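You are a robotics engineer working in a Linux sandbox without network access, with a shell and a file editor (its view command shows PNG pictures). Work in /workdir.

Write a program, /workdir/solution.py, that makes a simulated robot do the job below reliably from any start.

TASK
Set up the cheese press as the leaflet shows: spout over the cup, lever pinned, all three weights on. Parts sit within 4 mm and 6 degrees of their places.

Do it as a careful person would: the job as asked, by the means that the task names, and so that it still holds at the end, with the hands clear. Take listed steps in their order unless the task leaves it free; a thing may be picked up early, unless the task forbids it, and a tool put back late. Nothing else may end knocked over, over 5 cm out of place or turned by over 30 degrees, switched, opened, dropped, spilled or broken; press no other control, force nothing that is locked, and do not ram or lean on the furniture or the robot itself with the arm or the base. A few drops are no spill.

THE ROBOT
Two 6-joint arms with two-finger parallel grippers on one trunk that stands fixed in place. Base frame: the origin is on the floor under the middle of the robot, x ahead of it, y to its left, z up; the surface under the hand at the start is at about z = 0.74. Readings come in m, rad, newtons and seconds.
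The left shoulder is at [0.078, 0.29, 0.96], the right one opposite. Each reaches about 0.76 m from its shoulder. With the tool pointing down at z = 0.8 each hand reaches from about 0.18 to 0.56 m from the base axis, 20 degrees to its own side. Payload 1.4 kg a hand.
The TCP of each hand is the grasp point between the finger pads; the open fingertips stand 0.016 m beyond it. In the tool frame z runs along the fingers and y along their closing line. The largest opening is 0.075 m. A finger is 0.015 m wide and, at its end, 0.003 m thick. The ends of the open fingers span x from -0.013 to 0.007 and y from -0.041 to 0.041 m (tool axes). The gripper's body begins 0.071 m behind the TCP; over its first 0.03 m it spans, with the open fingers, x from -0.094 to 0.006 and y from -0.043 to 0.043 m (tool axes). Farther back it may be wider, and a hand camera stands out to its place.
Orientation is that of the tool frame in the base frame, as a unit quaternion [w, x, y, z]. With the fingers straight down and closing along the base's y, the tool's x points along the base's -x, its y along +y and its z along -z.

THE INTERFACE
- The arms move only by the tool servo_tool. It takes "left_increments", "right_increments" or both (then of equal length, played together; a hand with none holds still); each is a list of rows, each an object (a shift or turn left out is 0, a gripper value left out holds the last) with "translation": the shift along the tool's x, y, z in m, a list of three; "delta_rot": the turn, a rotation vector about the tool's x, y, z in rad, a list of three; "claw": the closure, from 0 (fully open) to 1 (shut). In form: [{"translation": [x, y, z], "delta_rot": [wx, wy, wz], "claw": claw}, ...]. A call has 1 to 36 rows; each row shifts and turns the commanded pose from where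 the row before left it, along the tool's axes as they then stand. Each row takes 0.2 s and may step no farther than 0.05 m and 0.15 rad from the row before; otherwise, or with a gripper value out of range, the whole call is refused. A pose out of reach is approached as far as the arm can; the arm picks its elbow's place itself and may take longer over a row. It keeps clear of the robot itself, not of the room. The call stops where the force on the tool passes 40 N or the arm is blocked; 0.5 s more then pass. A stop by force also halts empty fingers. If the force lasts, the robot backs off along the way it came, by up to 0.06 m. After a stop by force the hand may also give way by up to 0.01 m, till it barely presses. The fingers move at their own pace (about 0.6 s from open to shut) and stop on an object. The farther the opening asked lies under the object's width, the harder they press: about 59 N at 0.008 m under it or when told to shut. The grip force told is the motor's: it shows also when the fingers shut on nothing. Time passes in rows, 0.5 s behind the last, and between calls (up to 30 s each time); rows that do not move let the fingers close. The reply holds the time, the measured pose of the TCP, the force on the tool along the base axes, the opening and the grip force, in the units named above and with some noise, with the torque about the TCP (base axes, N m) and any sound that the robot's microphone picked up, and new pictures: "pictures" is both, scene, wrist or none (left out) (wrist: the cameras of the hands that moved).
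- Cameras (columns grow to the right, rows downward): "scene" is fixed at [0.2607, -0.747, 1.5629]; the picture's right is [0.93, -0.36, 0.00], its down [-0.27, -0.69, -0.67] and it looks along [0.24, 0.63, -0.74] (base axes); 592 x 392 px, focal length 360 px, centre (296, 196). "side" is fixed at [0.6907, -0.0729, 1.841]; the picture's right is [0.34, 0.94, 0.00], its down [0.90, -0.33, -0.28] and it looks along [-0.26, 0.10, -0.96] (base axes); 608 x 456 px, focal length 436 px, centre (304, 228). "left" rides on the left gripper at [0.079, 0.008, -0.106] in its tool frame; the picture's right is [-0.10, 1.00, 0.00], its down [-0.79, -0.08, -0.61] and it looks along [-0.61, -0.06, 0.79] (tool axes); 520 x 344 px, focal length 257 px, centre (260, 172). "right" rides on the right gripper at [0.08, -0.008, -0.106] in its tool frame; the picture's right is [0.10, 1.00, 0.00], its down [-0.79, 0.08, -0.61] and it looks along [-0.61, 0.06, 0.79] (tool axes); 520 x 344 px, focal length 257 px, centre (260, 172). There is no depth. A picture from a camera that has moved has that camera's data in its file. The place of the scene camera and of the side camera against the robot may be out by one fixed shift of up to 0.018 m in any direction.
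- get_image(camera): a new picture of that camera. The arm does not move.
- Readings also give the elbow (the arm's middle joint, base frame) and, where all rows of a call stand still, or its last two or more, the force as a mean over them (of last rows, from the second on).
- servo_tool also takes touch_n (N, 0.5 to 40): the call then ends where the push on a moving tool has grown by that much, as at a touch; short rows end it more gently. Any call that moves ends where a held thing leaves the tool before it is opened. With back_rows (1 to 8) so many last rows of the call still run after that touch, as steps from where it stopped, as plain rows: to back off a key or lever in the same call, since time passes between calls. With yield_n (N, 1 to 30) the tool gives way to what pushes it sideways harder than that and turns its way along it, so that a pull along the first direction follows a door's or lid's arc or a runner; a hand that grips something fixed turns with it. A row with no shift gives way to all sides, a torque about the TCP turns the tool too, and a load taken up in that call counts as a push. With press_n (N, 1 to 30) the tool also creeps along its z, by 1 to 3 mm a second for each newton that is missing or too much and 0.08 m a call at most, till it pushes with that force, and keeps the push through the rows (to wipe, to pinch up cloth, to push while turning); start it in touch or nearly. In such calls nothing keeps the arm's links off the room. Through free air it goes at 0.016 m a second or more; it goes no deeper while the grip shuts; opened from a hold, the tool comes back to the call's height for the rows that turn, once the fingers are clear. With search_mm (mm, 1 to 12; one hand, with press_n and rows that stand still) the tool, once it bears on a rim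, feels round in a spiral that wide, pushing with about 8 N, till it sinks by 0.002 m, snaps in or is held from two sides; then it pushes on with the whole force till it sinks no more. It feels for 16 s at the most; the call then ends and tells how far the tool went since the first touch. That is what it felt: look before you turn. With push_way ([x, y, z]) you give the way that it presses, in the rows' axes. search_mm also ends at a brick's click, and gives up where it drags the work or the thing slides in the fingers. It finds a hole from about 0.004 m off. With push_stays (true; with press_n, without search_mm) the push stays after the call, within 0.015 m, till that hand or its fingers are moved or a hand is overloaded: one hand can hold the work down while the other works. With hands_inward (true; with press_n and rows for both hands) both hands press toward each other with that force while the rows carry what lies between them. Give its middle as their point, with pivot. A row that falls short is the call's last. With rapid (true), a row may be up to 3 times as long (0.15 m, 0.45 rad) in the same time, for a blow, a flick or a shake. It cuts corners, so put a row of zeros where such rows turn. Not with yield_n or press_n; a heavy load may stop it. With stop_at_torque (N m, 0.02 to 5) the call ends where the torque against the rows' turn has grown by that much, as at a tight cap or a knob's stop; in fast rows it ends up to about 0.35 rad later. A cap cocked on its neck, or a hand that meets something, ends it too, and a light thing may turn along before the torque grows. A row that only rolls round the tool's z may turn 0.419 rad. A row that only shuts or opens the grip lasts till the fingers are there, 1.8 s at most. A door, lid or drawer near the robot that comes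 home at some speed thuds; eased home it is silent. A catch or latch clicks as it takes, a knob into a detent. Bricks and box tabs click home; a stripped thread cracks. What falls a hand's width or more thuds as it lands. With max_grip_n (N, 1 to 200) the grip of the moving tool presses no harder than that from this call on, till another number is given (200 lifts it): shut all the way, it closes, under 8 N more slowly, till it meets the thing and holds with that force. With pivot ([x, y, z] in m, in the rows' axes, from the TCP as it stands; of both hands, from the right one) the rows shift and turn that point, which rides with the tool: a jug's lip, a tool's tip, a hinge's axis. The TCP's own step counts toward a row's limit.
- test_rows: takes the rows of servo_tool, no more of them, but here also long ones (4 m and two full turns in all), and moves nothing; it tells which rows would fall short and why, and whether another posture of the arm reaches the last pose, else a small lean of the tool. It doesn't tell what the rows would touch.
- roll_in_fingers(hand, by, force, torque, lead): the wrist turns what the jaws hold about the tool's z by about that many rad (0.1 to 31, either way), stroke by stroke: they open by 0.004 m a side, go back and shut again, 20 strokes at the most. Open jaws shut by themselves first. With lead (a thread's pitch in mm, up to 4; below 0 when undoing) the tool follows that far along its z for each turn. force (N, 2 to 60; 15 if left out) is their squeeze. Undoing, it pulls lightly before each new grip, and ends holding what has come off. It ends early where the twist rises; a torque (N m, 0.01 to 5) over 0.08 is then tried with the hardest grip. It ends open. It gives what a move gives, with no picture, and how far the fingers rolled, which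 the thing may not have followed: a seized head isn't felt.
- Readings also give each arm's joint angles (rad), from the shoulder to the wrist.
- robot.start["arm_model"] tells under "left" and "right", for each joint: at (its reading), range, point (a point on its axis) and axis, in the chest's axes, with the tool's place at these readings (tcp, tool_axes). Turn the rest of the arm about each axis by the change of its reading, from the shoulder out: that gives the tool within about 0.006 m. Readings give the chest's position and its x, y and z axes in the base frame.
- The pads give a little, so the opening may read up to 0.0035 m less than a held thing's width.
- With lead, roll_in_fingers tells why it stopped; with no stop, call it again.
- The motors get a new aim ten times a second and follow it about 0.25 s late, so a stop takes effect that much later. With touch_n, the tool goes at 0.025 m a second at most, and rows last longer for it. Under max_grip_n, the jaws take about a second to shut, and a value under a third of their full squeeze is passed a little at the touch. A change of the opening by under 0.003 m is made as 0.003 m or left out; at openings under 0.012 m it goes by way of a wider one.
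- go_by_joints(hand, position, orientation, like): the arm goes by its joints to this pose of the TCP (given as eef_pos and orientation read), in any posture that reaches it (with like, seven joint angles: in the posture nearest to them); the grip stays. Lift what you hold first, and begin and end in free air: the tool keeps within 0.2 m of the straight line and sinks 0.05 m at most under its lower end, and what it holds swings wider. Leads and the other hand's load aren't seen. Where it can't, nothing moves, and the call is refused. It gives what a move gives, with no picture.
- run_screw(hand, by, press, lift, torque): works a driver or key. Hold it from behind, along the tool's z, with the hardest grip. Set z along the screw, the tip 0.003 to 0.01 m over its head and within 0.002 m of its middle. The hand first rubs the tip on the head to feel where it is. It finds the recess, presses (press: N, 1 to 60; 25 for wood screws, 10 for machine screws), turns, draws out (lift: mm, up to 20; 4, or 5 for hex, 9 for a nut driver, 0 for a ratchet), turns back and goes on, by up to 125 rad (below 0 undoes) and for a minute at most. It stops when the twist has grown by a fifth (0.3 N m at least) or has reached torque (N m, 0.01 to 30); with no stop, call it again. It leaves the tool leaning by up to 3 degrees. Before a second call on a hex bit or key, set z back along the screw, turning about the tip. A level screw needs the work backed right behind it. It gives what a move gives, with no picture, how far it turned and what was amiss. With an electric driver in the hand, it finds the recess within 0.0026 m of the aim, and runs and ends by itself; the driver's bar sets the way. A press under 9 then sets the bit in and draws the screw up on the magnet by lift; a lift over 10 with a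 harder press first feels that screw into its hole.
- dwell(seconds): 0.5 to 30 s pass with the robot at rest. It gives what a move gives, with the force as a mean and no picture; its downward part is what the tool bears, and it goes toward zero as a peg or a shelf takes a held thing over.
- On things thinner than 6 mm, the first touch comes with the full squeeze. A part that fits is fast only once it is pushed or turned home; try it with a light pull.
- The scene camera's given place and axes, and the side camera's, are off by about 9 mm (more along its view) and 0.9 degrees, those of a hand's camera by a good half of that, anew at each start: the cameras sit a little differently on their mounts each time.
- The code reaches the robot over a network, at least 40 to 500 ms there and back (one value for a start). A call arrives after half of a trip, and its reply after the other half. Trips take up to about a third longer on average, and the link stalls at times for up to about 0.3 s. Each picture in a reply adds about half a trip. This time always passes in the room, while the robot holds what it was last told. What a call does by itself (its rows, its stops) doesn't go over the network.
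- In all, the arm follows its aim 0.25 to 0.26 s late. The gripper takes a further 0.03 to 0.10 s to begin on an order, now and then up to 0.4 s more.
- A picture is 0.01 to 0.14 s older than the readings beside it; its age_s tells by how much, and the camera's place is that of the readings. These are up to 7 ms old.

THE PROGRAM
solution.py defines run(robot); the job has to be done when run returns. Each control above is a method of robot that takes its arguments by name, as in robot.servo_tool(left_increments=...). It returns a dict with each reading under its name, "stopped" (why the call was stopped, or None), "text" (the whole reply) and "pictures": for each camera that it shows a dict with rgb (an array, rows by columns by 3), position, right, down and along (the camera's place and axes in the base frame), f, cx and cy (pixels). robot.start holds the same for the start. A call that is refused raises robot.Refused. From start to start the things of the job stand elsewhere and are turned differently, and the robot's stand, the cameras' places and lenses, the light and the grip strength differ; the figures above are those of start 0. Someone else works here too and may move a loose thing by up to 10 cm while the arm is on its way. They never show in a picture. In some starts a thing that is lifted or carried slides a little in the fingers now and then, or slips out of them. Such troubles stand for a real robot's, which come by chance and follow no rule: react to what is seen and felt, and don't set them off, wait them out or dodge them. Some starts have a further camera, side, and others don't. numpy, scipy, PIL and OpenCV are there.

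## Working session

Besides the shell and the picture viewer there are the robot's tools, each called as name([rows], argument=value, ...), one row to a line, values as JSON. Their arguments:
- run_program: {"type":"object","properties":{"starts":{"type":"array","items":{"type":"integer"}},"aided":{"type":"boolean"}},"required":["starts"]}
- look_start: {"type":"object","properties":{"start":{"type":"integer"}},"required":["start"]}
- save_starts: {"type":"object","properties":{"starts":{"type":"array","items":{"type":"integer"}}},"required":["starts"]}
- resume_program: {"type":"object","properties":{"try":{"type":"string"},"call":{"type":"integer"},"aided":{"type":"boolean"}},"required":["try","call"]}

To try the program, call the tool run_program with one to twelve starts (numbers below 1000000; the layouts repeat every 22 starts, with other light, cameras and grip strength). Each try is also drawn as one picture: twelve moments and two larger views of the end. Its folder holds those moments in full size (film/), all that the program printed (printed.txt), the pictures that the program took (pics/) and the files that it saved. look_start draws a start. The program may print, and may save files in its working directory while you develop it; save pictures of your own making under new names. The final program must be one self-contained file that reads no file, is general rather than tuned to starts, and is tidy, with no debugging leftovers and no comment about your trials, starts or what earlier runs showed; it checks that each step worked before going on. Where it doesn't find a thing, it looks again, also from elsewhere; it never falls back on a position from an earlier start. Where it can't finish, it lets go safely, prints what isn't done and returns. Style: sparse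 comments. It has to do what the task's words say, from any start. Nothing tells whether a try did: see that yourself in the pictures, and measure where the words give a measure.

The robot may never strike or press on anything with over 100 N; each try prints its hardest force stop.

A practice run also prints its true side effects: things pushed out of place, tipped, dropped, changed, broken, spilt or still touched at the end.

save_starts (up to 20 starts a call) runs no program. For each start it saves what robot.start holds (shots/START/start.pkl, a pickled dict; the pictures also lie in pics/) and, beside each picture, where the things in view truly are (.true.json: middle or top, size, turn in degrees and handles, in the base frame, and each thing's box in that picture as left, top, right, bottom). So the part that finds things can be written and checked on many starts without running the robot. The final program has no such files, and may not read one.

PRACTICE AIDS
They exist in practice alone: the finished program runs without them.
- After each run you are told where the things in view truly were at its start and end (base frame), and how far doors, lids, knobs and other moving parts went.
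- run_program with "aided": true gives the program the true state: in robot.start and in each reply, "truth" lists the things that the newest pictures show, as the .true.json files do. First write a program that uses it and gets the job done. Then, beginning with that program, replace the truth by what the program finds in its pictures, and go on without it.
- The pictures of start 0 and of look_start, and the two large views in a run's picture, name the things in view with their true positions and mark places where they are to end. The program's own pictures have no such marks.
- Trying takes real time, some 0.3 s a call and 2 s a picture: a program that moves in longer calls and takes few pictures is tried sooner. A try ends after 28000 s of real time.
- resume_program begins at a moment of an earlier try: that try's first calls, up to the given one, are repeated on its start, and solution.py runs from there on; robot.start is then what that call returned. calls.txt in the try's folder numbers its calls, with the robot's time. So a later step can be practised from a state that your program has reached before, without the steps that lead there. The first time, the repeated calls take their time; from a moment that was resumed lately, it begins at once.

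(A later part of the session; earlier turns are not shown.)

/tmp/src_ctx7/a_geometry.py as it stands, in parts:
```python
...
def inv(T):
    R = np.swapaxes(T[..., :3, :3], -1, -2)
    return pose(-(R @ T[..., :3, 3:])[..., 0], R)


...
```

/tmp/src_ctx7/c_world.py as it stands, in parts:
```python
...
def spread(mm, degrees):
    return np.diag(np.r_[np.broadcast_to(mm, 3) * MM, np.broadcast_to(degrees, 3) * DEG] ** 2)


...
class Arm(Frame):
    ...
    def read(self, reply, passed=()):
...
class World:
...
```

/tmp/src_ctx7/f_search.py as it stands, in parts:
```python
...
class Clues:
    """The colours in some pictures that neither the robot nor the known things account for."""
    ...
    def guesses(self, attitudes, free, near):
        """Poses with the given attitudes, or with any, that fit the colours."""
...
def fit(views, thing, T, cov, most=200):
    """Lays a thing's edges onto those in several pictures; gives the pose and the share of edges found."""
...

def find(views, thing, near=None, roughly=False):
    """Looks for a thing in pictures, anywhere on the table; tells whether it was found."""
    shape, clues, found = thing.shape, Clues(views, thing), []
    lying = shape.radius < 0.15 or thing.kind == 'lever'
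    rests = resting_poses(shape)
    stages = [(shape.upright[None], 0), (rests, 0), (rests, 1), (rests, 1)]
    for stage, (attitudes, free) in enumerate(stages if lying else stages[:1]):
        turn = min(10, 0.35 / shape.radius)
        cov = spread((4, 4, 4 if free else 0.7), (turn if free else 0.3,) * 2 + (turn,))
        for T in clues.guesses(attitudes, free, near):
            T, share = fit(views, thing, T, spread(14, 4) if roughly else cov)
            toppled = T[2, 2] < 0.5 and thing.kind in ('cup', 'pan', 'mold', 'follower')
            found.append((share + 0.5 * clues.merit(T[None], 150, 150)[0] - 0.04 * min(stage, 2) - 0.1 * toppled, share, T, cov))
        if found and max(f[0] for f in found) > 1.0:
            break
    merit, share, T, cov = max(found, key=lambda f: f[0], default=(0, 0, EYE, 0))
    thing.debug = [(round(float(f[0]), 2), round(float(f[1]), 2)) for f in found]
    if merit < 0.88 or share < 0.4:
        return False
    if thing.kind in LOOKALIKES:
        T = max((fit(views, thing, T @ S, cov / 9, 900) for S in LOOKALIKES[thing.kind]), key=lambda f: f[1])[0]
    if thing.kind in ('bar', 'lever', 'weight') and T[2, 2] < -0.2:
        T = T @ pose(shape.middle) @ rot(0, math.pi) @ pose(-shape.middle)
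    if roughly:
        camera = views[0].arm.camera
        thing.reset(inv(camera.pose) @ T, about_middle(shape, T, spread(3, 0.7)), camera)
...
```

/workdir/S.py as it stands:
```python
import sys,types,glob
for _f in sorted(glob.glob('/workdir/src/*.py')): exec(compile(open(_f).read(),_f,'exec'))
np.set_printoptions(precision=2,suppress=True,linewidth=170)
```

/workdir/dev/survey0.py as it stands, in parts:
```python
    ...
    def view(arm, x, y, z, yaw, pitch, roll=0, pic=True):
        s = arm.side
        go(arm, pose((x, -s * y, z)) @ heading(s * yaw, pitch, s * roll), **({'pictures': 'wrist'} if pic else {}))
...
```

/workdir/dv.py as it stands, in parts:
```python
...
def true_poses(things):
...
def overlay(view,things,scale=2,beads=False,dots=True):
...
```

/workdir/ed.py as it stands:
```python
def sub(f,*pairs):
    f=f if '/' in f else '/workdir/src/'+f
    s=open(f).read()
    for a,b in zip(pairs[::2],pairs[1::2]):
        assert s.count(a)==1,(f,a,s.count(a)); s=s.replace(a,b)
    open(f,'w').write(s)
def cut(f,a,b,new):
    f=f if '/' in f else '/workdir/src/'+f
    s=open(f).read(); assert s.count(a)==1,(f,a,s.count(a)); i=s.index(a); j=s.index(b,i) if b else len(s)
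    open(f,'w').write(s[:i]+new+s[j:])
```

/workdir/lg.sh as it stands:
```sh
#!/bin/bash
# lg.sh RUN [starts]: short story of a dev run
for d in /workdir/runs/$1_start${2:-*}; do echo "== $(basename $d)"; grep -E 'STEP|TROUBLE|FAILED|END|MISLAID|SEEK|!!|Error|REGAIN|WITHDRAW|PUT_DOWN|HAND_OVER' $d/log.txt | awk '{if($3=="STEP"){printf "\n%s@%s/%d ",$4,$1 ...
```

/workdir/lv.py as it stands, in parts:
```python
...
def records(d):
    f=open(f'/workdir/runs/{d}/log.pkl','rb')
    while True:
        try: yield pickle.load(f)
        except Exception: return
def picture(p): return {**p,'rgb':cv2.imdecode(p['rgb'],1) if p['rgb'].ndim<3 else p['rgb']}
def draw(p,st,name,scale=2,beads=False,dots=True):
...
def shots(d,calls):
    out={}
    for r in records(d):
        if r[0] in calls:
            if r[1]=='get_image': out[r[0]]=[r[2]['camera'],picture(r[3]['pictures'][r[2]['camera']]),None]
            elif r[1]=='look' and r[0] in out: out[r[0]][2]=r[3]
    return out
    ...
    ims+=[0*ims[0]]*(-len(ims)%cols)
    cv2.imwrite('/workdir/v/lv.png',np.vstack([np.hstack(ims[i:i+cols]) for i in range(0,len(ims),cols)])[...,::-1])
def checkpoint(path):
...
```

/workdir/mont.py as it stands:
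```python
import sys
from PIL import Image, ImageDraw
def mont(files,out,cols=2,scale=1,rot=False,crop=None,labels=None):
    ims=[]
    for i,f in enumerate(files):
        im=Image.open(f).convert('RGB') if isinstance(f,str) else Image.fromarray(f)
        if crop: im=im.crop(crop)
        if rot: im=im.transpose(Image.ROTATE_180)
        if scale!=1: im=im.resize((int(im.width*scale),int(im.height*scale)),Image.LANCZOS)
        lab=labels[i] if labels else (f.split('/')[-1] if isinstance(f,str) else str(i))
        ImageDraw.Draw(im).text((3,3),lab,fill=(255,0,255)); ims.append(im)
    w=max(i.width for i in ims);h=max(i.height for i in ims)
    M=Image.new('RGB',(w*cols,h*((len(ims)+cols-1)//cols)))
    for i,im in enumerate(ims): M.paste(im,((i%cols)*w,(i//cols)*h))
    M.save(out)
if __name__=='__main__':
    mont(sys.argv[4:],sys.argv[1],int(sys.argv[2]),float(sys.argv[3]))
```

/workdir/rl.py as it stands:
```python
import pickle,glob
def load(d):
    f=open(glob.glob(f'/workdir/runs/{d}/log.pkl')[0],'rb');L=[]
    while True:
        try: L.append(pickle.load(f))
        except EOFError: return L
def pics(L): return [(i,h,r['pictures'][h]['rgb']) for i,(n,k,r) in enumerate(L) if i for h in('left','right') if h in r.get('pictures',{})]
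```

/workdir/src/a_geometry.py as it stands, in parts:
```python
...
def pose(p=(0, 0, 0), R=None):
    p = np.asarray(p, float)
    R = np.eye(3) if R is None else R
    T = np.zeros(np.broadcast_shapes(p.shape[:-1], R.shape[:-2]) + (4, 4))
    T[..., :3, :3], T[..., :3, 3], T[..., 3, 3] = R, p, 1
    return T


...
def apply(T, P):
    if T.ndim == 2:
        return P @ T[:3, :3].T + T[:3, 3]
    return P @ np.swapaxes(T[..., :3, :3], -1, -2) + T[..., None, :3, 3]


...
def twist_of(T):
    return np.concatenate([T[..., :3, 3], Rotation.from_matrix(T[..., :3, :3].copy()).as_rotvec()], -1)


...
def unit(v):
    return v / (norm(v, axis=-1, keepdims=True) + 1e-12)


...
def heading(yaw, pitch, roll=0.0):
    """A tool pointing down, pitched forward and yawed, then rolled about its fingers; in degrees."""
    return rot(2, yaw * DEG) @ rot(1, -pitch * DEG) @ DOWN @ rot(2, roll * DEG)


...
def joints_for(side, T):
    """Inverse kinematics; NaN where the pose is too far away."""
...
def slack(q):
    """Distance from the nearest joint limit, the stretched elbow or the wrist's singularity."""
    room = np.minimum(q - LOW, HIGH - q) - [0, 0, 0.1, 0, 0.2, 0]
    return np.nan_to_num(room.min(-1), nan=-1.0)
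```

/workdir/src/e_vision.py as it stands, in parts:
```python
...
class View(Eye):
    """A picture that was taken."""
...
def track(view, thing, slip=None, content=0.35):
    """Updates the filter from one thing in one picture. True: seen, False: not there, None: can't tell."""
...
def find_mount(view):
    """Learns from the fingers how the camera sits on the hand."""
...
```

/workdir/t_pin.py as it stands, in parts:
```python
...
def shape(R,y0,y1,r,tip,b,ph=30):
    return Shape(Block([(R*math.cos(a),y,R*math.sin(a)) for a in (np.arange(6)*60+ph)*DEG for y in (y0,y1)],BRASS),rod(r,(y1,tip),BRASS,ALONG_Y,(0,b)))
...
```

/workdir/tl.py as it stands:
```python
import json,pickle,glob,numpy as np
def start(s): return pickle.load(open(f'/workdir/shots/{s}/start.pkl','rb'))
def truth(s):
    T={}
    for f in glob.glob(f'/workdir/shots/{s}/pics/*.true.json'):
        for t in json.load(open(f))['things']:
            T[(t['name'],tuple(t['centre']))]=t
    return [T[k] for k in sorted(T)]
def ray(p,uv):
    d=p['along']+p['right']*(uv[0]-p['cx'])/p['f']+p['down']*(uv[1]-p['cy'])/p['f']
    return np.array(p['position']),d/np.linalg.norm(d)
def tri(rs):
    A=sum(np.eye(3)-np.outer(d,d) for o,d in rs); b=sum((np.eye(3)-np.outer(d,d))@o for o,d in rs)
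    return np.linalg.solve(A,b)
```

```bash
cd /workdir && cat ev_run.py ev_show.py ev.sh; ls runs; ls runs/016*/ | head -60
```

```text
"""ev_run.py TAG RUN_startS..: runs recorded filter events through the present source; errors against the truth -> ev/TAG_RUN.res"""
from lv import *
import S as M, os, time
from PIL import Image
exec(os.environ.get('PATCH',''), M.__dict__); globals().update({k: v for k, v in M.__dict__.items() if not k.startswith('__')})
NAME = {'cheese press base': 'base', 'guide post': 'post', 'cross bar': 'bar', 'plunger': 'plunger', 'press lever': 'lever', 'pivot pin': 'pin', 'weight spindle': 'spindle', 'iron weight': 'weight', 'follower': 'follower', 'whey cup': 'cup', 'curd mold': 'mold', 'drip pan': 'pan'}
def shadow(d, lo=0, hi=1e9, hook=None):
    ck, ev = pickle.load(open(f'/workdir/ev/{d}.pkl', 'rb')); job = checkpoint(f'{d}/ck_{ck}_*'); w = job.world
    pngs = sorted((p for p in glob.glob(f'/workdir/runs/{d}/pics/*.png') if '/000_' not in p), key=lambda p: int(os.path.basename(p).split('_')[0]))
    pics = [(r[0], {c: {**p, 'rgb': None} for c, p in r[3]['pictures'].items()}, r[3].get('truth')) for r in records(d) if r[1] == 'get_image']
    pics = {n: (p, t, f) for (n, p, t), f in zip(pics, pngs[len(pngs) - len(pics):])}
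    F = {**w.things, 'left': w.left, 'right': w.right, None: None}; steps = {s.name: s for s in STEPS}; out = []; now = [0]
    class R:
        def get_image(s, camera):
            p, _, f = pics[now[0]]; return {'pictures': {camera: {**p[camera], 'rgb': np.array(Image.open(f).convert('RGB'))}}}
    job.robot, job.views = R(), []
    for n, e, *a in ev:
        if n > hi: break
        if e == 'read':
            F[a[0]].held = F[a[3]]
            for arm in w.arms: arm.width = a[1][arm.name + '_width']
            F[a[0]].read(a[1], a[2])
        elif e == 'look':
            if n + 1 not in pics: break
            for k, (known, fitted) in a[2][0].items(): F[k].known, F[k].fitted = known, fitted
            for arm, h in zip(w.arms, a[2][1]): arm.held = F[h]
            now[0] = n + 1; wanted = [F[k] for k in a[1]]
            if hook: hook(n + 1, job, 'before')
            seen = job.look(F[a[0]], *wanted); truth = pics[n + 1][1]
            def err(t):
                c = [np.array(x['centre']) for x in truth if NAME.get(x['name']) == t.kind]
                return min((t.middle - x for x in c), key=norm) * 1e3 if c else np.full(3, np.nan)
            row = {t.name: (err(t), 'held' if t.holder else 'fitted' if t.fitted or t.parent else 'loose', t in wanted, t in seen, t.share, norm(t.middle - w.base.middle) < .3) for t in w.things.values() if t in seen or t in wanted or t is w.base}
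            out.append((n + 1, a[0], row))
            if n + 1 >= lo and hi < 1e9: print(n + 1, a[0][0], ' '.join('%s%s%.0f(%.1f %.1f %.1f)' % (k[:3], ':' if v[3] else '?', 100 * (v[4] or 0), *v[0]) for k, v in row.items() if v[2] or k == 'base'))
            if hook: hook(n + 1, job, 'after')
        elif e == 'hold': job.hold(F[a[0]], F[a[1]], Berth(*a[2]))
        elif e == 'attach': F[a[0]].attach(F[a[1]])
        elif e == 'unsettle': F[a[0]].unsettle(*a[1])
        elif e == 'loosen': F[a[0]].loosen(a[1], None if a[2] is None else F[a[0]].pose @ a[2])
        elif e == 'seated':
            t, step = F[a[0]], steps[a[0]]
            level = job.seat(step) @ t.turns[turn_of(inv(t.pose) @ job.seat(step) @ t.turns).argmin()]
            w.assume(t, t.parent, level, spread((step.play / MM,) * 2 + (1,), (0.5, 0.5, 90)))
        elif e == 'lay_down': lay_down(F[a[0]], a[1])
        elif e == 'found':
            t = F[a[0]]; T = w.base.pose @ a[1]; t.reset(T, about_middle(t.shape, T, spread(2, min(3, 0.12 / t.shape.radius)))); lay_down(t)
        elif e == 'regain': regain(job.views[-1], F[a[0]])
    return out
if __name__ == '__main__':
    for d in sys.argv[2:]: pickle.dump(shadow(d), open(f'/workdir/ev/{sys.argv[1]}_{d}.res', 'wb'))
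"""ev_show.py TAG..: error statistics"""
import sys, glob, pickle, collections, numpy as np
T = {}
for tag in sys.argv[1:]:
    E = T[tag] = collections.defaultdict(list)
    for f in sorted(glob.glob(f'/workdir/ev/{tag}_*.res')):
        rows = pickle.load(open(f, 'rb'))
        B = np.array([r['base'][0] for _, _, r in rows])
        for i, (n, arm, r) in enumerate(rows):
            b = np.nanmedian(B[max(0, i - 10):i + 10], 0)
            for k, (e, state, wanted, seen, share, known) in r.items():
                if known and (wanted or k == 'base') and np.isfinite(e).all() and np.isfinite(b).all() and (state != 'loose' or k == 'base'): E[k.split()[0], state].append((np.linalg.norm(e - b), seen))
for k in sorted(T[sys.argv[1]]):
    print('%-16s' % ' '.join(k), ' || '.join('n %3d med %.1f p90 %.1f max %4.1f unseen %2d' % (len(a), *np.percentile(a[:, 0], [50, 90, 100]), (1 - a[:, 1]).sum()) for a in (np.array(T[t][k]) for t in T)))
print('mean of min(e,6)', ['%.3f' % np.minimum(np.concatenate([np.array(v)[:, 0] for k, v in E.items() if k[1] != 'loose']), 6).mean() for E in T.values()])
#!/bin/bash
export OMP_NUM_THREADS=1 OPENBLAS_NUM_THREADS=1; cd /workdir
ls ev/*.pkl | sed 's#ev/##; s#.pkl##' | grep -E "${2:-.}" | xargs -P2 -n1 python ev_run.py $1
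003_start0
004_start0
005_start0
005_start14
005_start5
006_start0
006_start13
006_start16
006_start18
006_start2
006_start4
006_start8
006_start9
007_start0
007_start4
008_start0
008_start1
008_start9
009_start0
009_start1
009_start3
009_start5
010_start0
011_start0
012_start0
013_start0
014_start0
015_start0
016_start111
016_start112
016_start114
016_start116
016_start118
016_start119
016_start125
016_start126
016_start128
016_start130
runs/016_start111/:
calls.txt
ck_113_234.00.pkl
ck_137_270.40.pkl
ck_164_311.20.pkl
ck_235_423.70.pkl
ck_283_508.10.pkl
ck_402_686.60.pkl
ck_43_95.70.pkl
ck_453_774.20.pkl
ck_66_147.60.pkl
ck_811_1378.10.pkl
film
film.png
log.pkl
log.txt
pics
printed.txt
solution.py

runs/016_start112/:
calls.txt
film
film.png
log.pkl
log.txt
pics
printed.txt
solution.py

runs/016_start114/:
calls.txt
ck_43_103.60.pkl
film
film.png
log.pkl
log.txt
pics
printed.txt
solution.py

runs/016_start116/:
calls.txt
ck_122_298.60.pkl
ck_157_349.70.pkl
ck_183_387.70.pkl
ck_305_679.40.pkl
ck_359_776.30.pkl
ck_390_833.80.pkl
ck_438_917.30.pkl
ck_517_1057.00.pkl
ck_552_1118.70.pkl
ck_584_1170.40.pkl
ck_614_1216.60.pkl
ck_65_205.20.pkl
ck_91_247.50.pkl
film
film.png
log.pkl
log.txt
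```

```bash
cd /workdir && W=1500 ./lg.sh 016 | cut -c1-900; cat t_rough.py; cat t_plan.py; cat S.py
```

```text
== 016_start111

cup@43/95 
pan@66/147 |73 !! servo_tool {'stopped': 'stopped in row 6 (left hand): the held thi|73 TROUBLE pan: stopped in row 6 (left hand): the held thing left the to|73 SEEK pan
mold@113/234 
follower@137/270 
post@164/311 |208 WITHDRAW post gap 3.9
bar@235/423 |244 HAND_OVER bar left
plunger@283/508 |313 TROUBLE plunger: it is not in its place|345 TROUBLE plunger: it is not in its place|375 TROUBLE plunger: it is not in its place
lever@402/686 |411 HAND_OVER lever right
pin@453/774 |464 TROUBLE pin: row 19 steps farther than a row can; nothing moved|513 WITHDRAW pin gap 29.8|556 WITHDRAW pin gap 28.6|596 WITHDRAW pin gap 18.5|602 TROUBLE pin: out of reach|651 WITHDRAW pin gap 29.1|689 WITHDRAW pin gap 16.9|695 TROUBLE pin: out of reach|712 TROUBLE pin: out of reach|727 TROUBLE pin: out of reach|743 TROUBLE pin: out of reach|759 TROUBLE pin: out of reach
spindle@811/1378 |821 END cpu 94 mem 312

== 016_start112
|8 END cpu 3 mem 222

== 016_start114

cup@43/103 |45 MISLAID cup|45 TROUBLE cup: it has moved|45 SEEK cup|48 TROUBLE cup: it is not to be found|48 SEEK cup|48 TROUBLE cup: it is not to be found|48 SEEK cup|48 TROUBLE cup: it is not to be found|48 SEEK cup|48 TROUBLE cup: it is not to be found|48 SEEK cup|48 TROUBLE cup: it is not to be found|48 SEEK cup|48 TROUBLE cup: it is not to be found|48 SEEK cup|48 TROUBLE cup: it is not to be found|48 SEEK cup|48 TROUBLE cup: it is not to be found|48 SEEK cup|48 TROUBLE cup: it is not to be found|48 FAILED cup|49 END cpu 33 mem 304

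== 016_start116
|43 SEEK post
cup@65/205 
pan@91/247 
mold@122/298 
follower@157/349 
post@183/387 |183 SEEK post|210 TROUBLE post: it is not to be found|210 SEEK post|234 TROUBLE post: it is not to be found|234 SEEK post|261 PUT_DOWN post right
bar@305/679 |315 HAND_OVER bar right
plunger@359/776 
lever@390/833 |400 HAND_OVER lever right
pin@438/917 |452 PUT_DOWN pin right
spindle@517/1057 
weight@552/1118 
weight@584/1170 
weight@614/1216 
inspect@641/1261 |648 END cpu 174 mem 326

== 016_start118

cup@43/92 
pan@74/156 |77 MISLAID pan|77 TROUBLE pan: it has moved|77 SEEK pan
mold@107/213 
follower@132/248 
post@159/285 
bar@198/348 
plunger@235/408 |265 TROUBLE plunger: it is not in its place
lever@294/504 
pin@326/553 
spindle@380/621 
weight@410/669 |416 !! servo_tool {'left hand out of reach, approached as far as the arm |416 TROUBLE weight 1: out of reach|423 !! servo_tool {'right hand out of reach, approached as far as the arm|423 TROUBLE weight 1: out of reach|429 !! servo_tool {'left hand out of reach, approached as far as the arm |429 TROUBLE weight 1: out of reach|436 !! servo_tool {'right hand out of reach, approached as far as the arm|436 TROUBLE weight 1: out of reach|441 !! servo_tool {'right hand out of reach, approached as far as the arm|441 TROUBLE weight 1: out of reach|444 !! servo_tool {'right hand out of reach, approached as far as the arm|444 TROUBLE weight 1: out of reach|450 !! servo_tool {'left hand out of reach, approached as far as the arm |450 TROUBLE weight 1: out of reach|451 !! servo_tool {'left hand out of reach, approached as far as the arm |451 TROUBLE weight 1: out of reach|456 !! servo

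== 016_start119

cup@43/113 
pan@70/181 |75 MISLAID pan|76 TROUBLE pan: it has moved|76 SEEK pan
mold@108/258 
follower@139/312 
post@167/360 
bar@199/429 
plunger@235/500 
lever@270/568 |282 PUT_DOWN lever right
pin@326/682 |329 TROUBLE pin: it is not to be seen|329 SEEK pin|341 PUT_DOWN pin left|364 TROUBLE pin: it has moved|365 !! servo_tool {'stopped': 'stopped in row 5 (right hand): the force o|365 TROUBLE pin: stopped in row 5 (right hand): the force on the tool pas|421 WITHDRAW pin gap 17.9|428 TROUBLE pin: out of reach|470 WITHDRAW pin gap 18.8|487 TROUBLE pin: out of reach|488 !! servo_tool {'stopped': 'stopped in row 5 (right hand): the force o|488 TROUBLE pin: stopped in row 5 (right hand): the force on the tool pas|491 TROUBLE pin: the lever cannot be held|493 TROUBLE pin: the lever cannot be held|495 TROUBLE pin: the lever cannot be held|497 TROUBLE pin: the lever cannot be held|497 FAILED pin
pin(aside)@497/1014 |497 PUT_DOWN pin left|508 END cpu 72 mem 327

== 016_start125

spindle(aside)@43/93 |52 PUT_DOWN spindle right|61 MISLAID spindle
cup@61/140 
pan@87/178 |96 PUT_DOWN pan left
mold@131/247 |141 !! servo_tool {'stopped': 'stopped in row 7 (left hand): the held thi|141 TROUBLE mold: stopped in row 7 (left hand): the held thing left the t|141 SEEK mold|145 TROUBLE mold: it has moved|155 !! servo_tool {'stopped': 'stopped in row 14 (left hand): the held th|155 TROUBLE mold: stopped in row 14 (left hand): the held thing left the |155 SEEK mold|161 TROUBLE mold: no way to grip it|161 TROUBLE mold: no way to grip it|161 TROUBLE mold: no way to grip it|161 TROUBLE mold: no way to grip it|161 TROUBLE mold: no way to grip it|161 TROUBLE mold: no way to grip it|161 TROUBLE mold: no way to grip it|161 FAILED mold|162 END cpu 41 mem 294

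== 016_start126

cup@43/102 
pan@69/166 
mold@95/209 
follower@125/252 
post@157/303 |157 TROUBLE post: no way to grip it|157 TROUBLE post: no way to grip it|157 TROUBLE post: no way to grip it|157 TROUBLE post: no way to grip it|157 TROUBLE post: no way to grip it|157 TROUBLE post: no way to grip it|157 TROUBLE post: no way to grip it|157 TROUBLE post: no way to grip it|157 TROUBLE post: no way to grip it|157 TROUBLE post: no way to grip it|157 FAILED post|158 END cpu 43 mem 308

== 016_start128

cup@43/106 |45 MISLAID cup|45 TROUBLE cup: it has moved|45 SEEK cup|56 MISLAID pan|71 TROUBLE cup: it is not in its place|104 WITHDRAW cup gap 6.1
pan@157/377 |157 SEEK pan
mold@190/438 
follower@221/484 
post@245/521 |254 PUT_DOWN post left
bar@307/646 |318 HAND_OVER bar right
plunger@355/737 |364 PUT_DOWN plunger right
lever@405/835 |415 HAND_OVER lever right
pin@459/928 |468 PUT_DOWN pin left
spindle@543/1078 
weight@575/1139 
weight@611/1197 
weight@642/1244 |642 TROUBLE weight 3: no way to grip it|642 TROUBLE weight 3: no way to grip it|642 TROUBLE weight 3: no way to grip it|642 TROUBLE weight 3: no way to grip it|642 TROUBLE weight 3: no way to grip it|642 TROUBLE weight 3: no way to grip it|642 TROUBLE weight 3: no way to grip it|642 TROUBLE weight 3: no way to grip it|642 TROUBLE weight 3: no way to grip it|642 TROUBLE weight 3: no way to grip it|642 FAILED weight 3|643 END cpu 93 mem 309

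== 016_start130

cup@43/92 
pan@69/142 
mold@100/187 
follower@127/224 
post@158/267 
bar@194/327 |205 HAND_OVER bar left
plunger@243/412 
lever@275/467 |287 HAND_OVER lever right
pin@328/549 |382 WITHDRAW pin gap 42.9|386 TROUBLE pin: out of reach
spindle@452/732 
weight@485/787 
weight@517/835 |554 TROUBLE weight 2: it is not in its place
weight@585/945 
inspect@613/986 |620 END cpu 72 mem 331

from dv import *
import sys
for s in map(int,sys.argv[1:]):
    L=load(f'006_start{s}');w=World(L[0][2]);done=[]
    for a in w.arms: find_mount(View(w,a,L[0][2]['pictures'][a.name]))
    for i,(n,k,r) in enumerate(L[1:]):
        for a in w.arms:
            a.read(r)
            if a.name in r['pictures'] and done.count(a)<2:
                done.append(a);v=View(w,a,r['pictures'][a.name]);b=w.base
                if done.count(a)==1: b.known=False;ok=find([v],b,roughly=True);print(s,a.name,ok,b.debug,end=' ')
                print(track(v,b),'%.2f'%b.share,(b.pose[:3,3]-true_poses(r['truth'])['base'][0][:3,3])*1e3,end='\n' if done.count(a)==2 else ' ')
from dv import *
import tl,sys,os
ALL=os.environ.get('ALL')
def world_of(s):
    w=World(tl.start(s));tp=true_poses(tl.truth(s))
    for k,(T,tilt) in tp.items():
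        if tilt and k=='post': c=apply(T,SHAPES[k].middle); T=pose(c)@rot(2,math.pi)@rot(1,92*DEG)@pose(-SHAPES[k].middle)
        elif tilt:
            rests=resting_poses(SHAPES[k]);r=rests[np.argmin(np.abs(rests[:,2,2]))];c=apply(T,SHAPES[k].middle)
            T=pose((c[0],c[1],TABLE))@rot(2,np.arctan2(T[1,2],T[0,2])-np.arctan2(r[1,2],r[0,2]))@r;T[:2,3]-=apply(T,SHAPES[k].middle)[:2]-c[:2]
        if k in w.things: w.things[k].reset(T,spread(.5,.1));w.things[k].known=True
    b=w.base.pose;l=w.things['leaflet'];l.reset(pose((b[0,3]+.245,b[1,3],TABLE))@rot(2,-HALF),spread(1,1));l.known=True
    class Tp:
        def beyond(s,P): return np.maximum(np.abs(P[...,1])-.62,.2-P[...,0])
    w.top=Tp()
    for a in w.arms: a.q=a.home;a.refresh()
    return w
def desc(arm,T):
    q=arm.solve(T);return '%s%.0f'%(arm.name[0].upper(),np.arccos(-T[2,2])/DEG)
if __name__=='__main__':
  for s in map(int,sys.argv[1:]):
    w=world_of(s);j=Job.__new__(Job);j.world=w;out=[f'L{s} base {w.base.pose[:2,3]}']
    for st in STEPS:
        t=w.things[st.name];t0=time.time();txt='';bad=False
        if not t.known: out.append(st.name+' unknown');t.known=True;t.reset(j.seat(st),spread(.1,.1));continue
        for k in range(6):
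            seat=j.seat(st);carry=-(seat[:3,:3]@st.way)*(st.depth+HOVER)
            try: m=plan(t,seat,carry,.045*UP,[w.left] if t.kind=="pin" else w.arms)
            except Trouble as e: txt+=' FAIL';bad=True;break
            a=m.arm
            def put(a,T,wd): a.q=a.solve(T);a.width=wd;a.refresh();a.q=a.solve(T);a.refresh()
            if not t.holder:
                txt+=' %s(%.1f)'%(desc(a,t.pose@m.first.grip),m.cost);put(a,t.pose@m.first.grip,m.first.width);t.reset(inv(m.first.held),spread(.1,.1),a);a.held=t;txt+='~'*int(turn_of(inv(m.first.held)@m.first.grip)/.2)
            elif m.kind=='relay':
                txt+=' RELAY';t.reset(m.at@m.berth.grip@t.local,spread(.1,.1));a.held=None
            elif m.kind=='handover':
                txt+=' HAND';b=w.other(a);put(b,m.at@m.second.grip,m.second.width);t.reset(inv(m.second.grip),spread(.1,.1),b);a.held=None;b.held=t
            else:
                txt+='>%s(%.1f)'%(desc(a,seat@m.berth.grip),m.cost);break
        for a in w.arms: a.held=None;a.q=a.home;a.width=.075;a.refresh()
        t.reset(j.seat(st),spread(.1,.1))
        if ALL or bad or txt.count('(')>2 or m.cost>3 or txt.count('HAND')>(st.name in('bar','lever')) or '~' in txt: out.append(st.name[:3]+txt)
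    print(' | '.join(out))
import sys,types,glob
for _f in sorted(glob.glob('/workdir/src/*.py')): exec(compile(open(_f).read(),_f,'exec'))
np.set_printoptions(precision=2,suppress=True,linewidth=170)
```

```bash
cd /workdir && export OMP_NUM_THREADS=1 OPENBLAS_NUM_THREADS=1 && cat dv.py | head -40; head -30 runs/016_start112/log.txt | cut -c1-220; python - <<'E'
from S import *
for x,y,yaw,pitch in ((0.4,0.08,25,16),(0.46,-0.02,15,25),(0.44,0.16,60,22),(0.33,-0.03,5,12),(0.42,0.02,30,28),(0.36,0.0,35,22),(0.34,0.1,15,20),(0.44,0.2,35,30),(0.33,0.02,45,15)):
    q=joints_for(1,pose((x,-y,1.03))@heading(yaw,pitch)); print(x,y,yaw,pitch,q,slack(q))
E
```

```text
from S import *
from rl import *
from mont import mont
import time
NAME={'cheese press base':'base','guide post':'post','cross bar':'bar','plunger':'plunger','press lever':'lever','pivot pin':'pin','weight spindle':'spindle','iron weight':'weight','follower':'follower','whey cup':'cup','curd mold':'mold','drip pan':'pan'}
def true_poses(things):
    out={};n=0
    for t in sorted(things,key=lambda t:t['centre'][1]):
        k=NAME.get(t['name'])
        if not k: continue
        R=rot(2,t['yaw']*DEG)@rot(1,t['tilt']*DEG);sh=SHAPES[k]
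        T=pose(t['centre'])@R@pose(-sh.middle)
        if not t['tilt'] and k!='pin' and abs(T[2,3]-0.74)<0.0016: T[2,3]=0.74
        if k=='weight': n+=1;k+=f' {n}'
        out[k]=T,t['tilt']
    return out
def overlay(view,things,scale=2,beads=False,dots=True):
    im=cv2.resize(view.rgb,None,fx=scale,fy=scale,interpolation=cv2.INTER_CUBIC)
    for t in things:
        s=view.sight(t.shape,t.pose,view.screens(t),most=500)
        if len(s.rows):
            for (u,v),r in zip((s.project(np.zeros(6))[0]+.5)*scale-.5,s.rim): cv2.circle(im,(int(u*16),int(v*16)),15,(0,255,255) if r else (255,0,255),-1,cv2.LINE_AA,4)
    if beads:
        for T in view.fingers:
            for so in FINGER.solids:
                for u,v in view.pixels(apply(inv(view.pose)@T,so.rows[:,0]))*scale: cv2.circle(im,(int(u),int(v)),1,(0,255,0),-1)
    return np.ascontiguousarray(im[::-1,::-1])

PAL=np.array([(0,130,0),(230,200,130),(230,40,20),(255,230,0),(0,0,0),(255,255,255),(0,0,255),(110,50,30),(130,130,130)],np.uint8)
   1    4.0     travel left (0.290 0.439 1.031) pitch 10 
   2    6.6     travel right (0.399 -0.082 1.033) pitch 16 
   3    6.6   find base True [631.   20.9 844. ] tilt 0 (57.0 4.9 -0.0) 0.93/0.65 0.90/0.62 0.34/0.22 
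   4   11.1     travel right (0.569 -0.038 1.066) pitch 44 
   6   14.5     travel right (0.537 -0.025 1.027) pitch 51 
   7   14.5   find base False [635.3  13.5 843.7] tilt 0  0.60/0.28 0.60/0.26 0.58/0.30 
   8   20.9     travel right (0.291 -0.443 1.033) pitch 12 
   8   20.9 END cpu 3 mem 222
0.4 0.08 25 16 [0.58 0.48 1.01 1.37 1.61 0.13] 0.16404558772323252
0.46 -0.02 15 25 [0.7   nan  nan  nan 1.75 0.4 ] -1.0
0.44 0.16 60 22 [ 0.32  0.41  1.12  1.32  1.32 -0.69] 0.21993129145451573
0.33 -0.03 5 12 [0.87 0.76 0.55 1.69 1.72 0.77] -0.15359351423790146
0.42 0.02 30 28 [0.67 0.47 1.07 1.12 1.64 0.13] 0.4173926591092818
0.36 0.0 35 22 [0.79 0.45 1.08 1.24 1.64 0.17] 0.29714919197421485
0.34 0.1 15 20 [0.64 0.15 1.46 1.2  1.7  0.35] 0.33134333923804515
0.44 0.2 35 30 [ 0.21  0.18  1.46  1.01  1.38 -0.35] 0.5285943951364938
0.33 0.02 45 15 [0.8  0.42 1.1  1.36 1.58 0.02] 0.1757767520443354
```

```bash
cd /workdir && export OMP_NUM_THREADS=1 OPENBLAS_NUM_THREADS=1 && cat > t_rough.py <<'E'
"""first calibration pictures of both arms: rough find of the base"""
from lv import *
from dv import true_poses
import glob,time
def firsts(d):
    w=None;done=[]
    for r in records(d):
        if r[1]=='start':
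            start=r[3]
            if start['clock']>0: return
        elif r[1]=='servo_tool': last=r[3]
        elif r[1]=='get_image':
            n=r[2]['camera']
            if done.count(n)<int(sys.argv[1]):
                done.append(n); w=World(start); a=getattr(w,n)
                for b in w.arms: find_mount(View(w,b,start['pictures'][b.name])); b.read(last)
                yield r[0],w,View(w,a,picture(r[3]['pictures'][n])),r[3].get('truth')
        if r[0]>40: return
for d in sorted(glob.glob('runs/0[01]*')):
    d=d[5:]
    if d<'008': continue
    for n,w,v,tr in firsts(d):
        b=w.base;t0=time.process_time(); ok=find([v],b,roughly=True); ok2=ok and track(v,b)
        T=true_poses(tr).get('base') if tr else None
        print(d,n,v.arm.name[0],ok,ok2,'%.2f'%(b.share or 0),sorted(b.debug)[::-1][:3],(b.pose[:3,3]-T[0][:3,3])*1e3 if T else '', '%.1f'%(time.process_time()-t0))
E
python t_rough.py 1
```

```text
008_start0 3 r False False 0.00 [(0.75, 0.57), (0.63, 0.46), (0.56, 0.33)] [-487.46  -78.35 -740.  ] 0.4
008_start0 24 l False False 0.00 [(0.39, 0.18), (0.38, 0.16), (0.27, 0.17)] [-487.46  -78.35 -740.  ] 0.3
008_start1 3 r True True 0.64 [(0.94, 0.63), (0.88, 0.55), (0.86, 0.53)] [  6.42 -11.42  -0.  ] 0.4
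008_start1 24 l True True 0.84 [(1.21, 0.83), (1.2, 0.83), (0.57, 0.34)] [-1.71  3.79  0.02] 0.4
008_start9 3 r True True 0.84 [(1.27, 0.84), (1.27, 0.84), (0.89, 0.49)] [-13.3   -2.36   0.14] 0.4
008_start9 24 l False False 0.00 [(0.45, 0.26), (0.4, 0.23), (0.17, 0.13)] [-513.92 -102.01 -740.  ] 0.4
009_start0 3 r True True 0.87 [(1.21, 0.88), (0.75, 0.57), (0.3, 0.23)] [  5.79 -16.53   0.07] 0.4
009_start0 24 l True True 0.85 [(1.18, 0.86), (0.47, 0.22), (0.43, 0.21)] [-0.02 -0.2   0.04] 0.4
009_start1 3 r True True 0.64 [(0.94, 0.63), (0.88, 0.55), (0.86, 0.53)] [  6.42 -11.42  -0.  ] 0.4
009_start1 24 l True True 0.84 [(1.25, 0.88), (1.23, 0.86), (0.4, 0.25)] [-1.61  3.83  0.02] 0.4
009_start3 3 r True True 0.73 [(1.17, 0.75), (1.15, 0.74), (0.43, 0.22)] [ 7.57 -9.55  0.01] 0.4
009_start3 24 l True True 0.88 [(1.17, 0.86), (0.42, 0.22), (0.3, 0.25)] [ 0.11 -7.87  0.15] 0.4
009_start5 3 r True True 0.88 [(1.24, 0.86), (1.24, 0.86), (0.81, 0.46)] [ 2.16 -2.07  0.01] 0.4
009_start5 24 l True True 0.80 [(1.29, 0.81), (1.28, 0.8), (1.27, 0.79)] [ 0.34 -0.65  0.01] 0.4
016_start111 3 r True True 0.90 [(1.28, 0.9), (1.28, 0.89), (0.99, 0.68)] [ 5.67 -9.11  0.01] 0.4
016_start111 24 l True True 0.86 [(1.2, 0.86), (1.19, 0.84), (0.45, 0.26)] [-0.93  2.77  0.01] 0.4
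016_start112 3 r True True 0.80 [(1.17, 0.82), (1.17, 0.82), (0.88, 0.66)] [-5.32  4.94  0.03] 0.4
016_start114 3 r True True 0.89 [(1.35, 0.89), (1.35, 0.89), (0.98, 0.6)] [-3.57  3.84  0.01] 0.4
016_start114 24 l True True 0.81 [(1.28, 0.82), (1.28, 0.82), (0.44, 0.17)] [ 33.12 -41.45  37.68] 0.4
016_start116 3 r True True 0.80 [(1.26, 0.81), (0.99, 0.57), (0.96, 0.55)] [-13.25  12.16  -0.  ] 0.4
016_start116 24 l True True 0.89 [(1.38, 0.89), (1.38, 0.89), (0.44, 0.25)] [-1.69  1.51  0.02] 0.4
016_start118 3 r True True 0.86 [(1.27, 0.86), (1.27, 0.86), (0.55, 0.26)] [ 11.97 -11.89   0.03] 0.4
016_start118 24 l False False 0.00 [(0.69, 0.44), (0.58, 0.28), (0.5, 0.28)] [-499.5  -126.55 -740.  ] 0.4
016_start119 3 r True True 0.82 [(1.24, 0.82), (1.23, 0.81), (0.77, 0.42)] [-13.27  -3.12   0.18] 0.4
016_start119 24 l False False 0.00 [(0.35, 0.2), (0.34, 0.16), (0.25, 0.15)] [-513.92 -102.01 -740.  ] 0.4
016_start125 3 r True True 0.87 [(1.19, 0.86), (0.82, 0.62), (0.79, 0.62)] [-4.71  2.86  0.01] 0.4
016_start125 24 l True True 0.87 [(1.3, 0.86), (0.9, 0.57), (0.9, 0.56)] [-4.69  9.97  0.06] 0.4
016_start126 3 r True True 0.77 [(1.03, 0.78), (0.44, 0.27), (0.27, 0.27)] [-4.52  9.01  0.  ] 0.4
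016_start126 24 l True True 0.85 [(1.27, 0.85), (0.47, 0.28), (0.43, 0.29)] [-0.84 -2.51  0.03] 0.4
016_start128 3 r True True 0.78 [(1.14, 0.78), (0.87, 0.54), (0.84, 0.51)] [ 23.64 -23.1    0.13] 0.4
016_start128 24 l False False 0.00 [(0.75, 0.53), (0.74, 0.52), (0.53, 0.23)] [-585.38 -141.25 -740.  ] 0.4
016_start130 3 r True True 0.79 [(0.99, 0.78), (0.98, 0.77), (0.52, 0.22)] [ 1.09 -4.61  0.02] 0.4
016_start130 24 l True True 0.84 [(1.29, 0.84), (1.06, 0.67), (1.03, 0.64)] [-2.99 -7.13  0.05] 0.4
```

```bash
cd /workdir && export OMP_NUM_THREADS=1 OPENBLAS_NUM_THREADS=1 && python - <<'E'
from ed import *
sub('f_search.py', """            T, share = fit(views, thing, T, spread(14, 4) if roughly else cov)
""", """            T, share = fit_roughly(views[0], thing, T) if roughly else fit(views, thing, T, cov)
""", """def find(views, thing""", '''def fit_roughly(view, thing, T):
    """The same from a camera that may be askew by some degrees, so that the distance is far from sure."""
    ray, fits = np.r_[unit(apply(T, thing.shape.middle) - view.pose[:3, 3]), 0, 0, 0], [(T, 0.0)]
    while len(fits) < 6 and sum(share > 0.75 for _, share in fits) < 2:
        fits.append(fit([view], thing, max(fits, key=lambda f: f[1])[0], spread(10, 4) + np.outer(ray, ray) * 0.025 ** 2))
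    return max(fits, key=lambda f: f[1])


def find(views, thing''', "    if merit < 0.88 or share < 0.4:", "    if merit < 0.88 or share < (0.7 if roughly else 0.4):")
E
python t_rough.py 1
```

```text
008_start0 3 r False False 0.00 [(0.8, 0.58), (0.77, 0.56), (0.28, 0.25)] [-487.46  -78.35 -740.  ] 1.1
008_start0 24 l False False 0.00 [(0.39, 0.25), (0.35, 0.2), (-0.08, 0.22)] [-487.46  -78.35 -740.  ] 1.1
008_start1 3 r False False 0.00 [(0.97, 0.65), (0.94, 0.62), (0.93, 0.62)] [-564.42 -125.2  -740.  ] 1.0
008_start1 24 l True True 0.85 [(1.21, 0.83), (1.21, 0.83), (0.62, 0.39)] [-1.93  3.86  0.02] 0.8
008_start9 3 r True True 0.84 [(1.27, 0.84), (1.27, 0.84), (0.91, 0.51)] [-13.45  -2.37   0.16] 0.8
008_start9 24 l False False 0.00 [(0.44, 0.32), (0.35, 0.36), (0.35, 0.23)] [-513.92 -102.01 -740.  ] 1.2
009_start0 3 r True True 0.87 [(1.21, 0.88), (0.77, 0.57), (0.24, 0.3)] [  5.76 -16.4    0.07] 1.0
009_start0 24 l True True 0.86 [(1.18, 0.86), (0.79, 0.48), (-0.22, 0.22)] [-0.03 -0.2   0.04] 0.9
009_start1 3 r False False 0.00 [(0.97, 0.65), (0.94, 0.62), (0.93, 0.62)] [-564.42 -125.2  -740.  ] 1.0
009_start1 24 l True True 0.87 [(1.25, 0.88), (1.25, 0.88), (0.53, 0.37)] [-1.65  3.84  0.02] 0.8
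009_start3 3 r True True 0.73 [(1.16, 0.75), (1.16, 0.75), (0.22, 0.23)] [ 7.71 -9.43  0.01] 1.1
009_start3 24 l True True 0.88 [(1.18, 0.87), (0.87, 0.54), (0.52, 0.39)] [ 0.11 -7.87  0.15] 0.9
009_start5 3 r True True 0.87 [(1.24, 0.86), (1.24, 0.86), (0.83, 0.49)] [ 1.99 -2.15  0.02] 0.8
009_start5 24 l True True 0.79 [(1.3, 0.82), (1.29, 0.81), (1.28, 0.8)] [ 0.17 -0.8   0.01] 0.6
016_start111 3 r True True 0.89 [(1.28, 0.9), (1.28, 0.89), (1.0, 0.68)] [ 5.79 -8.99  0.01] 0.7
016_start111 24 l True True 0.84 [(1.2, 0.86), (1.19, 0.84), (0.53, 0.39)] [-0.76  2.71  0.01] 0.8
016_start112 3 r True True 0.80 [(1.17, 0.82), (1.17, 0.82), (0.91, 0.65)] [-5.3   4.96  0.03] 0.7
016_start114 3 r True True 0.90 [(1.35, 0.89), (1.35, 0.89), (1.01, 0.63)] [-3.67  3.93  0.01] 0.7
016_start114 24 l True True 0.82 [(1.29, 0.83), (1.29, 0.83), (0.53, 0.22)] [ 33.07 -41.44  37.77] 0.7
016_start116 3 r True True 0.78 [(1.26, 0.81), (1.0, 0.58), (0.99, 0.56)] [-13.2   12.26  -0.  ] 0.8
016_start116 24 l True True 0.88 [(1.38, 0.89), (1.38, 0.89), (0.38, 0.33)] [-1.72  1.61  0.02] 0.7
016_start118 3 r True True 0.86 [(1.27, 0.86), (1.27, 0.86), (0.53, 0.28)] [ 12.02 -11.87   0.03] 0.8
016_start118 24 l False False 0.00 [(0.76, 0.49), (0.54, 0.32), (0.51, 0.29)] [-499.5  -126.55 -740.  ] 1.1
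016_start119 3 r True True 0.81 [(1.24, 0.82), (1.24, 0.82), (0.81, 0.5)] [-13.35  -3.29   0.19] 0.8
016_start119 24 l False False 0.00 [(0.36, 0.19), (0.25, 0.22), (0.19, 0.17)] [-513.92 -102.01 -740.  ] 1.1
016_start125 3 r True True 0.87 [(1.19, 0.86), (0.93, 0.64), (0.85, 0.65)] [-4.74  2.69  0.01] 0.8
016_start125 24 l True True 0.86 [(1.3, 0.86), (0.93, 0.61), (0.92, 0.59)] [-4.47 10.04  0.05] 0.9
016_start126 3 r True True 0.78 [(1.02, 0.77), (0.49, 0.29), (0.46, 0.33)] [-4.5   8.84  0.  ] 0.8
016_start126 24 l True True 0.85 [(1.27, 0.85), (0.42, 0.3), (0.1, 0.38)] [-0.7  -2.4   0.02] 0.9
016_start128 3 r True True 0.79 [(1.14, 0.78), (0.9, 0.57), (0.89, 0.54)] [ 23.67 -23.14   0.13] 0.9
016_start128 24 l False False 0.00 [(0.8, 0.59), (0.78, 0.58), (0.54, 0.26)] [-585.38 -141.25 -740.  ] 1.1
016_start130 3 r True True 0.78 [(0.99, 0.78), (0.99, 0.77), (0.52, 0.28)] [ 1.1  -4.63  0.02] 0.7
016_start130 24 l True True 0.85 [(1.29, 0.84), (1.05, 0.66), (1.05, 0.66)] [-2.98 -7.24  0.04] 1.0
```

```bash
cd /workdir && export OMP_NUM_THREADS=1 OPENBLAS_NUM_THREADS=1 && python - <<'E'
from lv import *
ims=[]
for d,c in (('008_start0',3),('008_start1',3),('016_start112',3),('016_start119',24),('016_start114',24),('016_start128',24)):
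    name,p,st=shots(d,[c])[c]; im=draw(p,None,name,1); cv2.putText(im,f'{d} {c}',(5,18),0,.6,(255,255,0),2); ims.append(im)
cv2.imwrite('v/lv.png',np.vstack([np.hstack(ims[:3]),np.hstack(ims[3:])])[...,::-1])
import tl
from dv import true_poses
for s in range(22):
    T=true_poses(tl.truth(s))['base'][0]; print(s,(T[:2,3]*1e3).round(), round(math.degrees(math.atan2(T[1,0],T[0,0]))),end=' | ')
E
```

```text
0 [487.  78.] -93 | 1 [564. 125.] -86 | 2 [605.  15.] -91 | 3 [526. 160.] -90 | 4 [526.  60.] -90 | 5 [491. -22.] -93 | 6 [573.  54.] -89 | 7 [546. 125.] -90 | 8 [499. 127.] -89 | 9 [514. 102.] -79 | 10 [559. 137.] -96 | 11 [541.  57.] -88 | 12 [584. 125.] -95 | 13 [636. -10.] -90 | 14 [534. -31.] -93 | 15 [590. 140.] -88 | 16 [643.  -3.] -97 | 17 [510.  85.] -93 | 18 [585. 141.] -95 | 19 [476. -40.] -90 | 20 [618. 150.] -98 | 21 [540.  15.] -92 | 
```

View /workdir/v/lv.png

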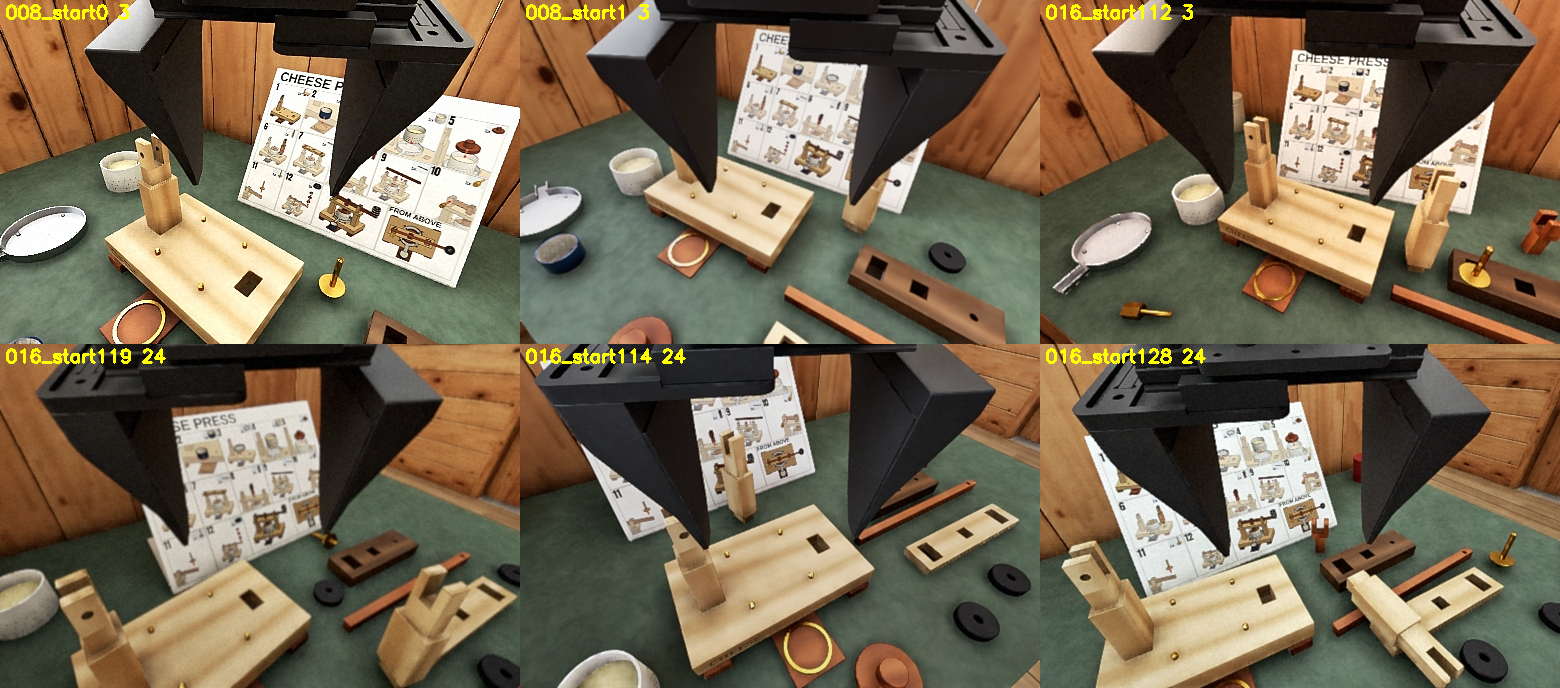

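```bash
cd /workdir && export OMP_NUM_THREADS=1 OPENBLAS_NUM_THREADS=1 && cat > /tmp/t1.py <<'E'
import sys; sys.argv=['x','1']; sys.path.insert(0,'/workdir')
exec(open('t_rough.py').read().split('for d in sorted')[0])
from dv import overlay
ims=[]
for d,c in (('008_start0',3),('008_start1',3),('016_start118',24)):
    for n,w,v,tr in firsts(d):
        if n!=c: continue
        b=w.base; cl=Clues([v],b); Tt=true_poses(tr)['base'][0]
        for T in cl.guesses(b.shape.upright[None],0,None)[:2]:
            T2,sh=fit_roughly(v,b,T); print(d,twist_of(inv(Tt)@T)*1e3,twist_of(inv(Tt)@T2)*1e3,sh)
        T2,sh=fit_roughly(v,b,Tt); print('  from truth',twist_of(inv(Tt)@T2)*1e3,sh)
        b.local=T2; ims.append(overlay(v,[b],1.5))
cv2.imwrite('v/lv.png',np.hstack(ims)[...,::-1])
E
python /tmp/t1.py
```

```text
008_start0 [  17.38  -24.39    0.      0.      0.   3038.26] [  18.25  -17.04   -9.89  -24.92  130.18 3088.92] 0.5560186656242948
008_start0 [  -7.47  -47.38    0.      0.      0.   2898.66] [   6.42  -82.54   50.3    61.54  115.83 2777.04] 0.25092118685280446
  from truth [ 17.78 -16.58 -10.67 -79.37 -10.71 -48.69] 0.872416553613332
008_start1 [   -3.76    21.34    -0.      -0.      -0.   -3123.6 ] [   1.09   14.5    13.28   21.49  -48.78 3098.32] 0.6540467457230642
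008_start1 [  -14.2     24.34     0.      -0.      -0.   -3094.79] [   1.02   14.57   13.17   23.71  -48.59 3099.32] 0.6204852338000485
  from truth [  0.59  15.31  12.41  32.43  13.05 -45.24] 0.8490828547944157
016_start118 [  17.36   81.01    0.      0.      0.   1522.44] [  18.72  111.04   19.53  140.73  114.32 1518.79] 0.2905948022053135
016_start118 [  16.42   87.1    -0.      0.      0.   1512.22] [  12.87  114.87    5.67   42.18  -72.15 1516.44] 0.3203235255817602
  from truth [ 1.83 13.21 10.18 41.52 11.5  -1.53] 0.8481486761519157
```

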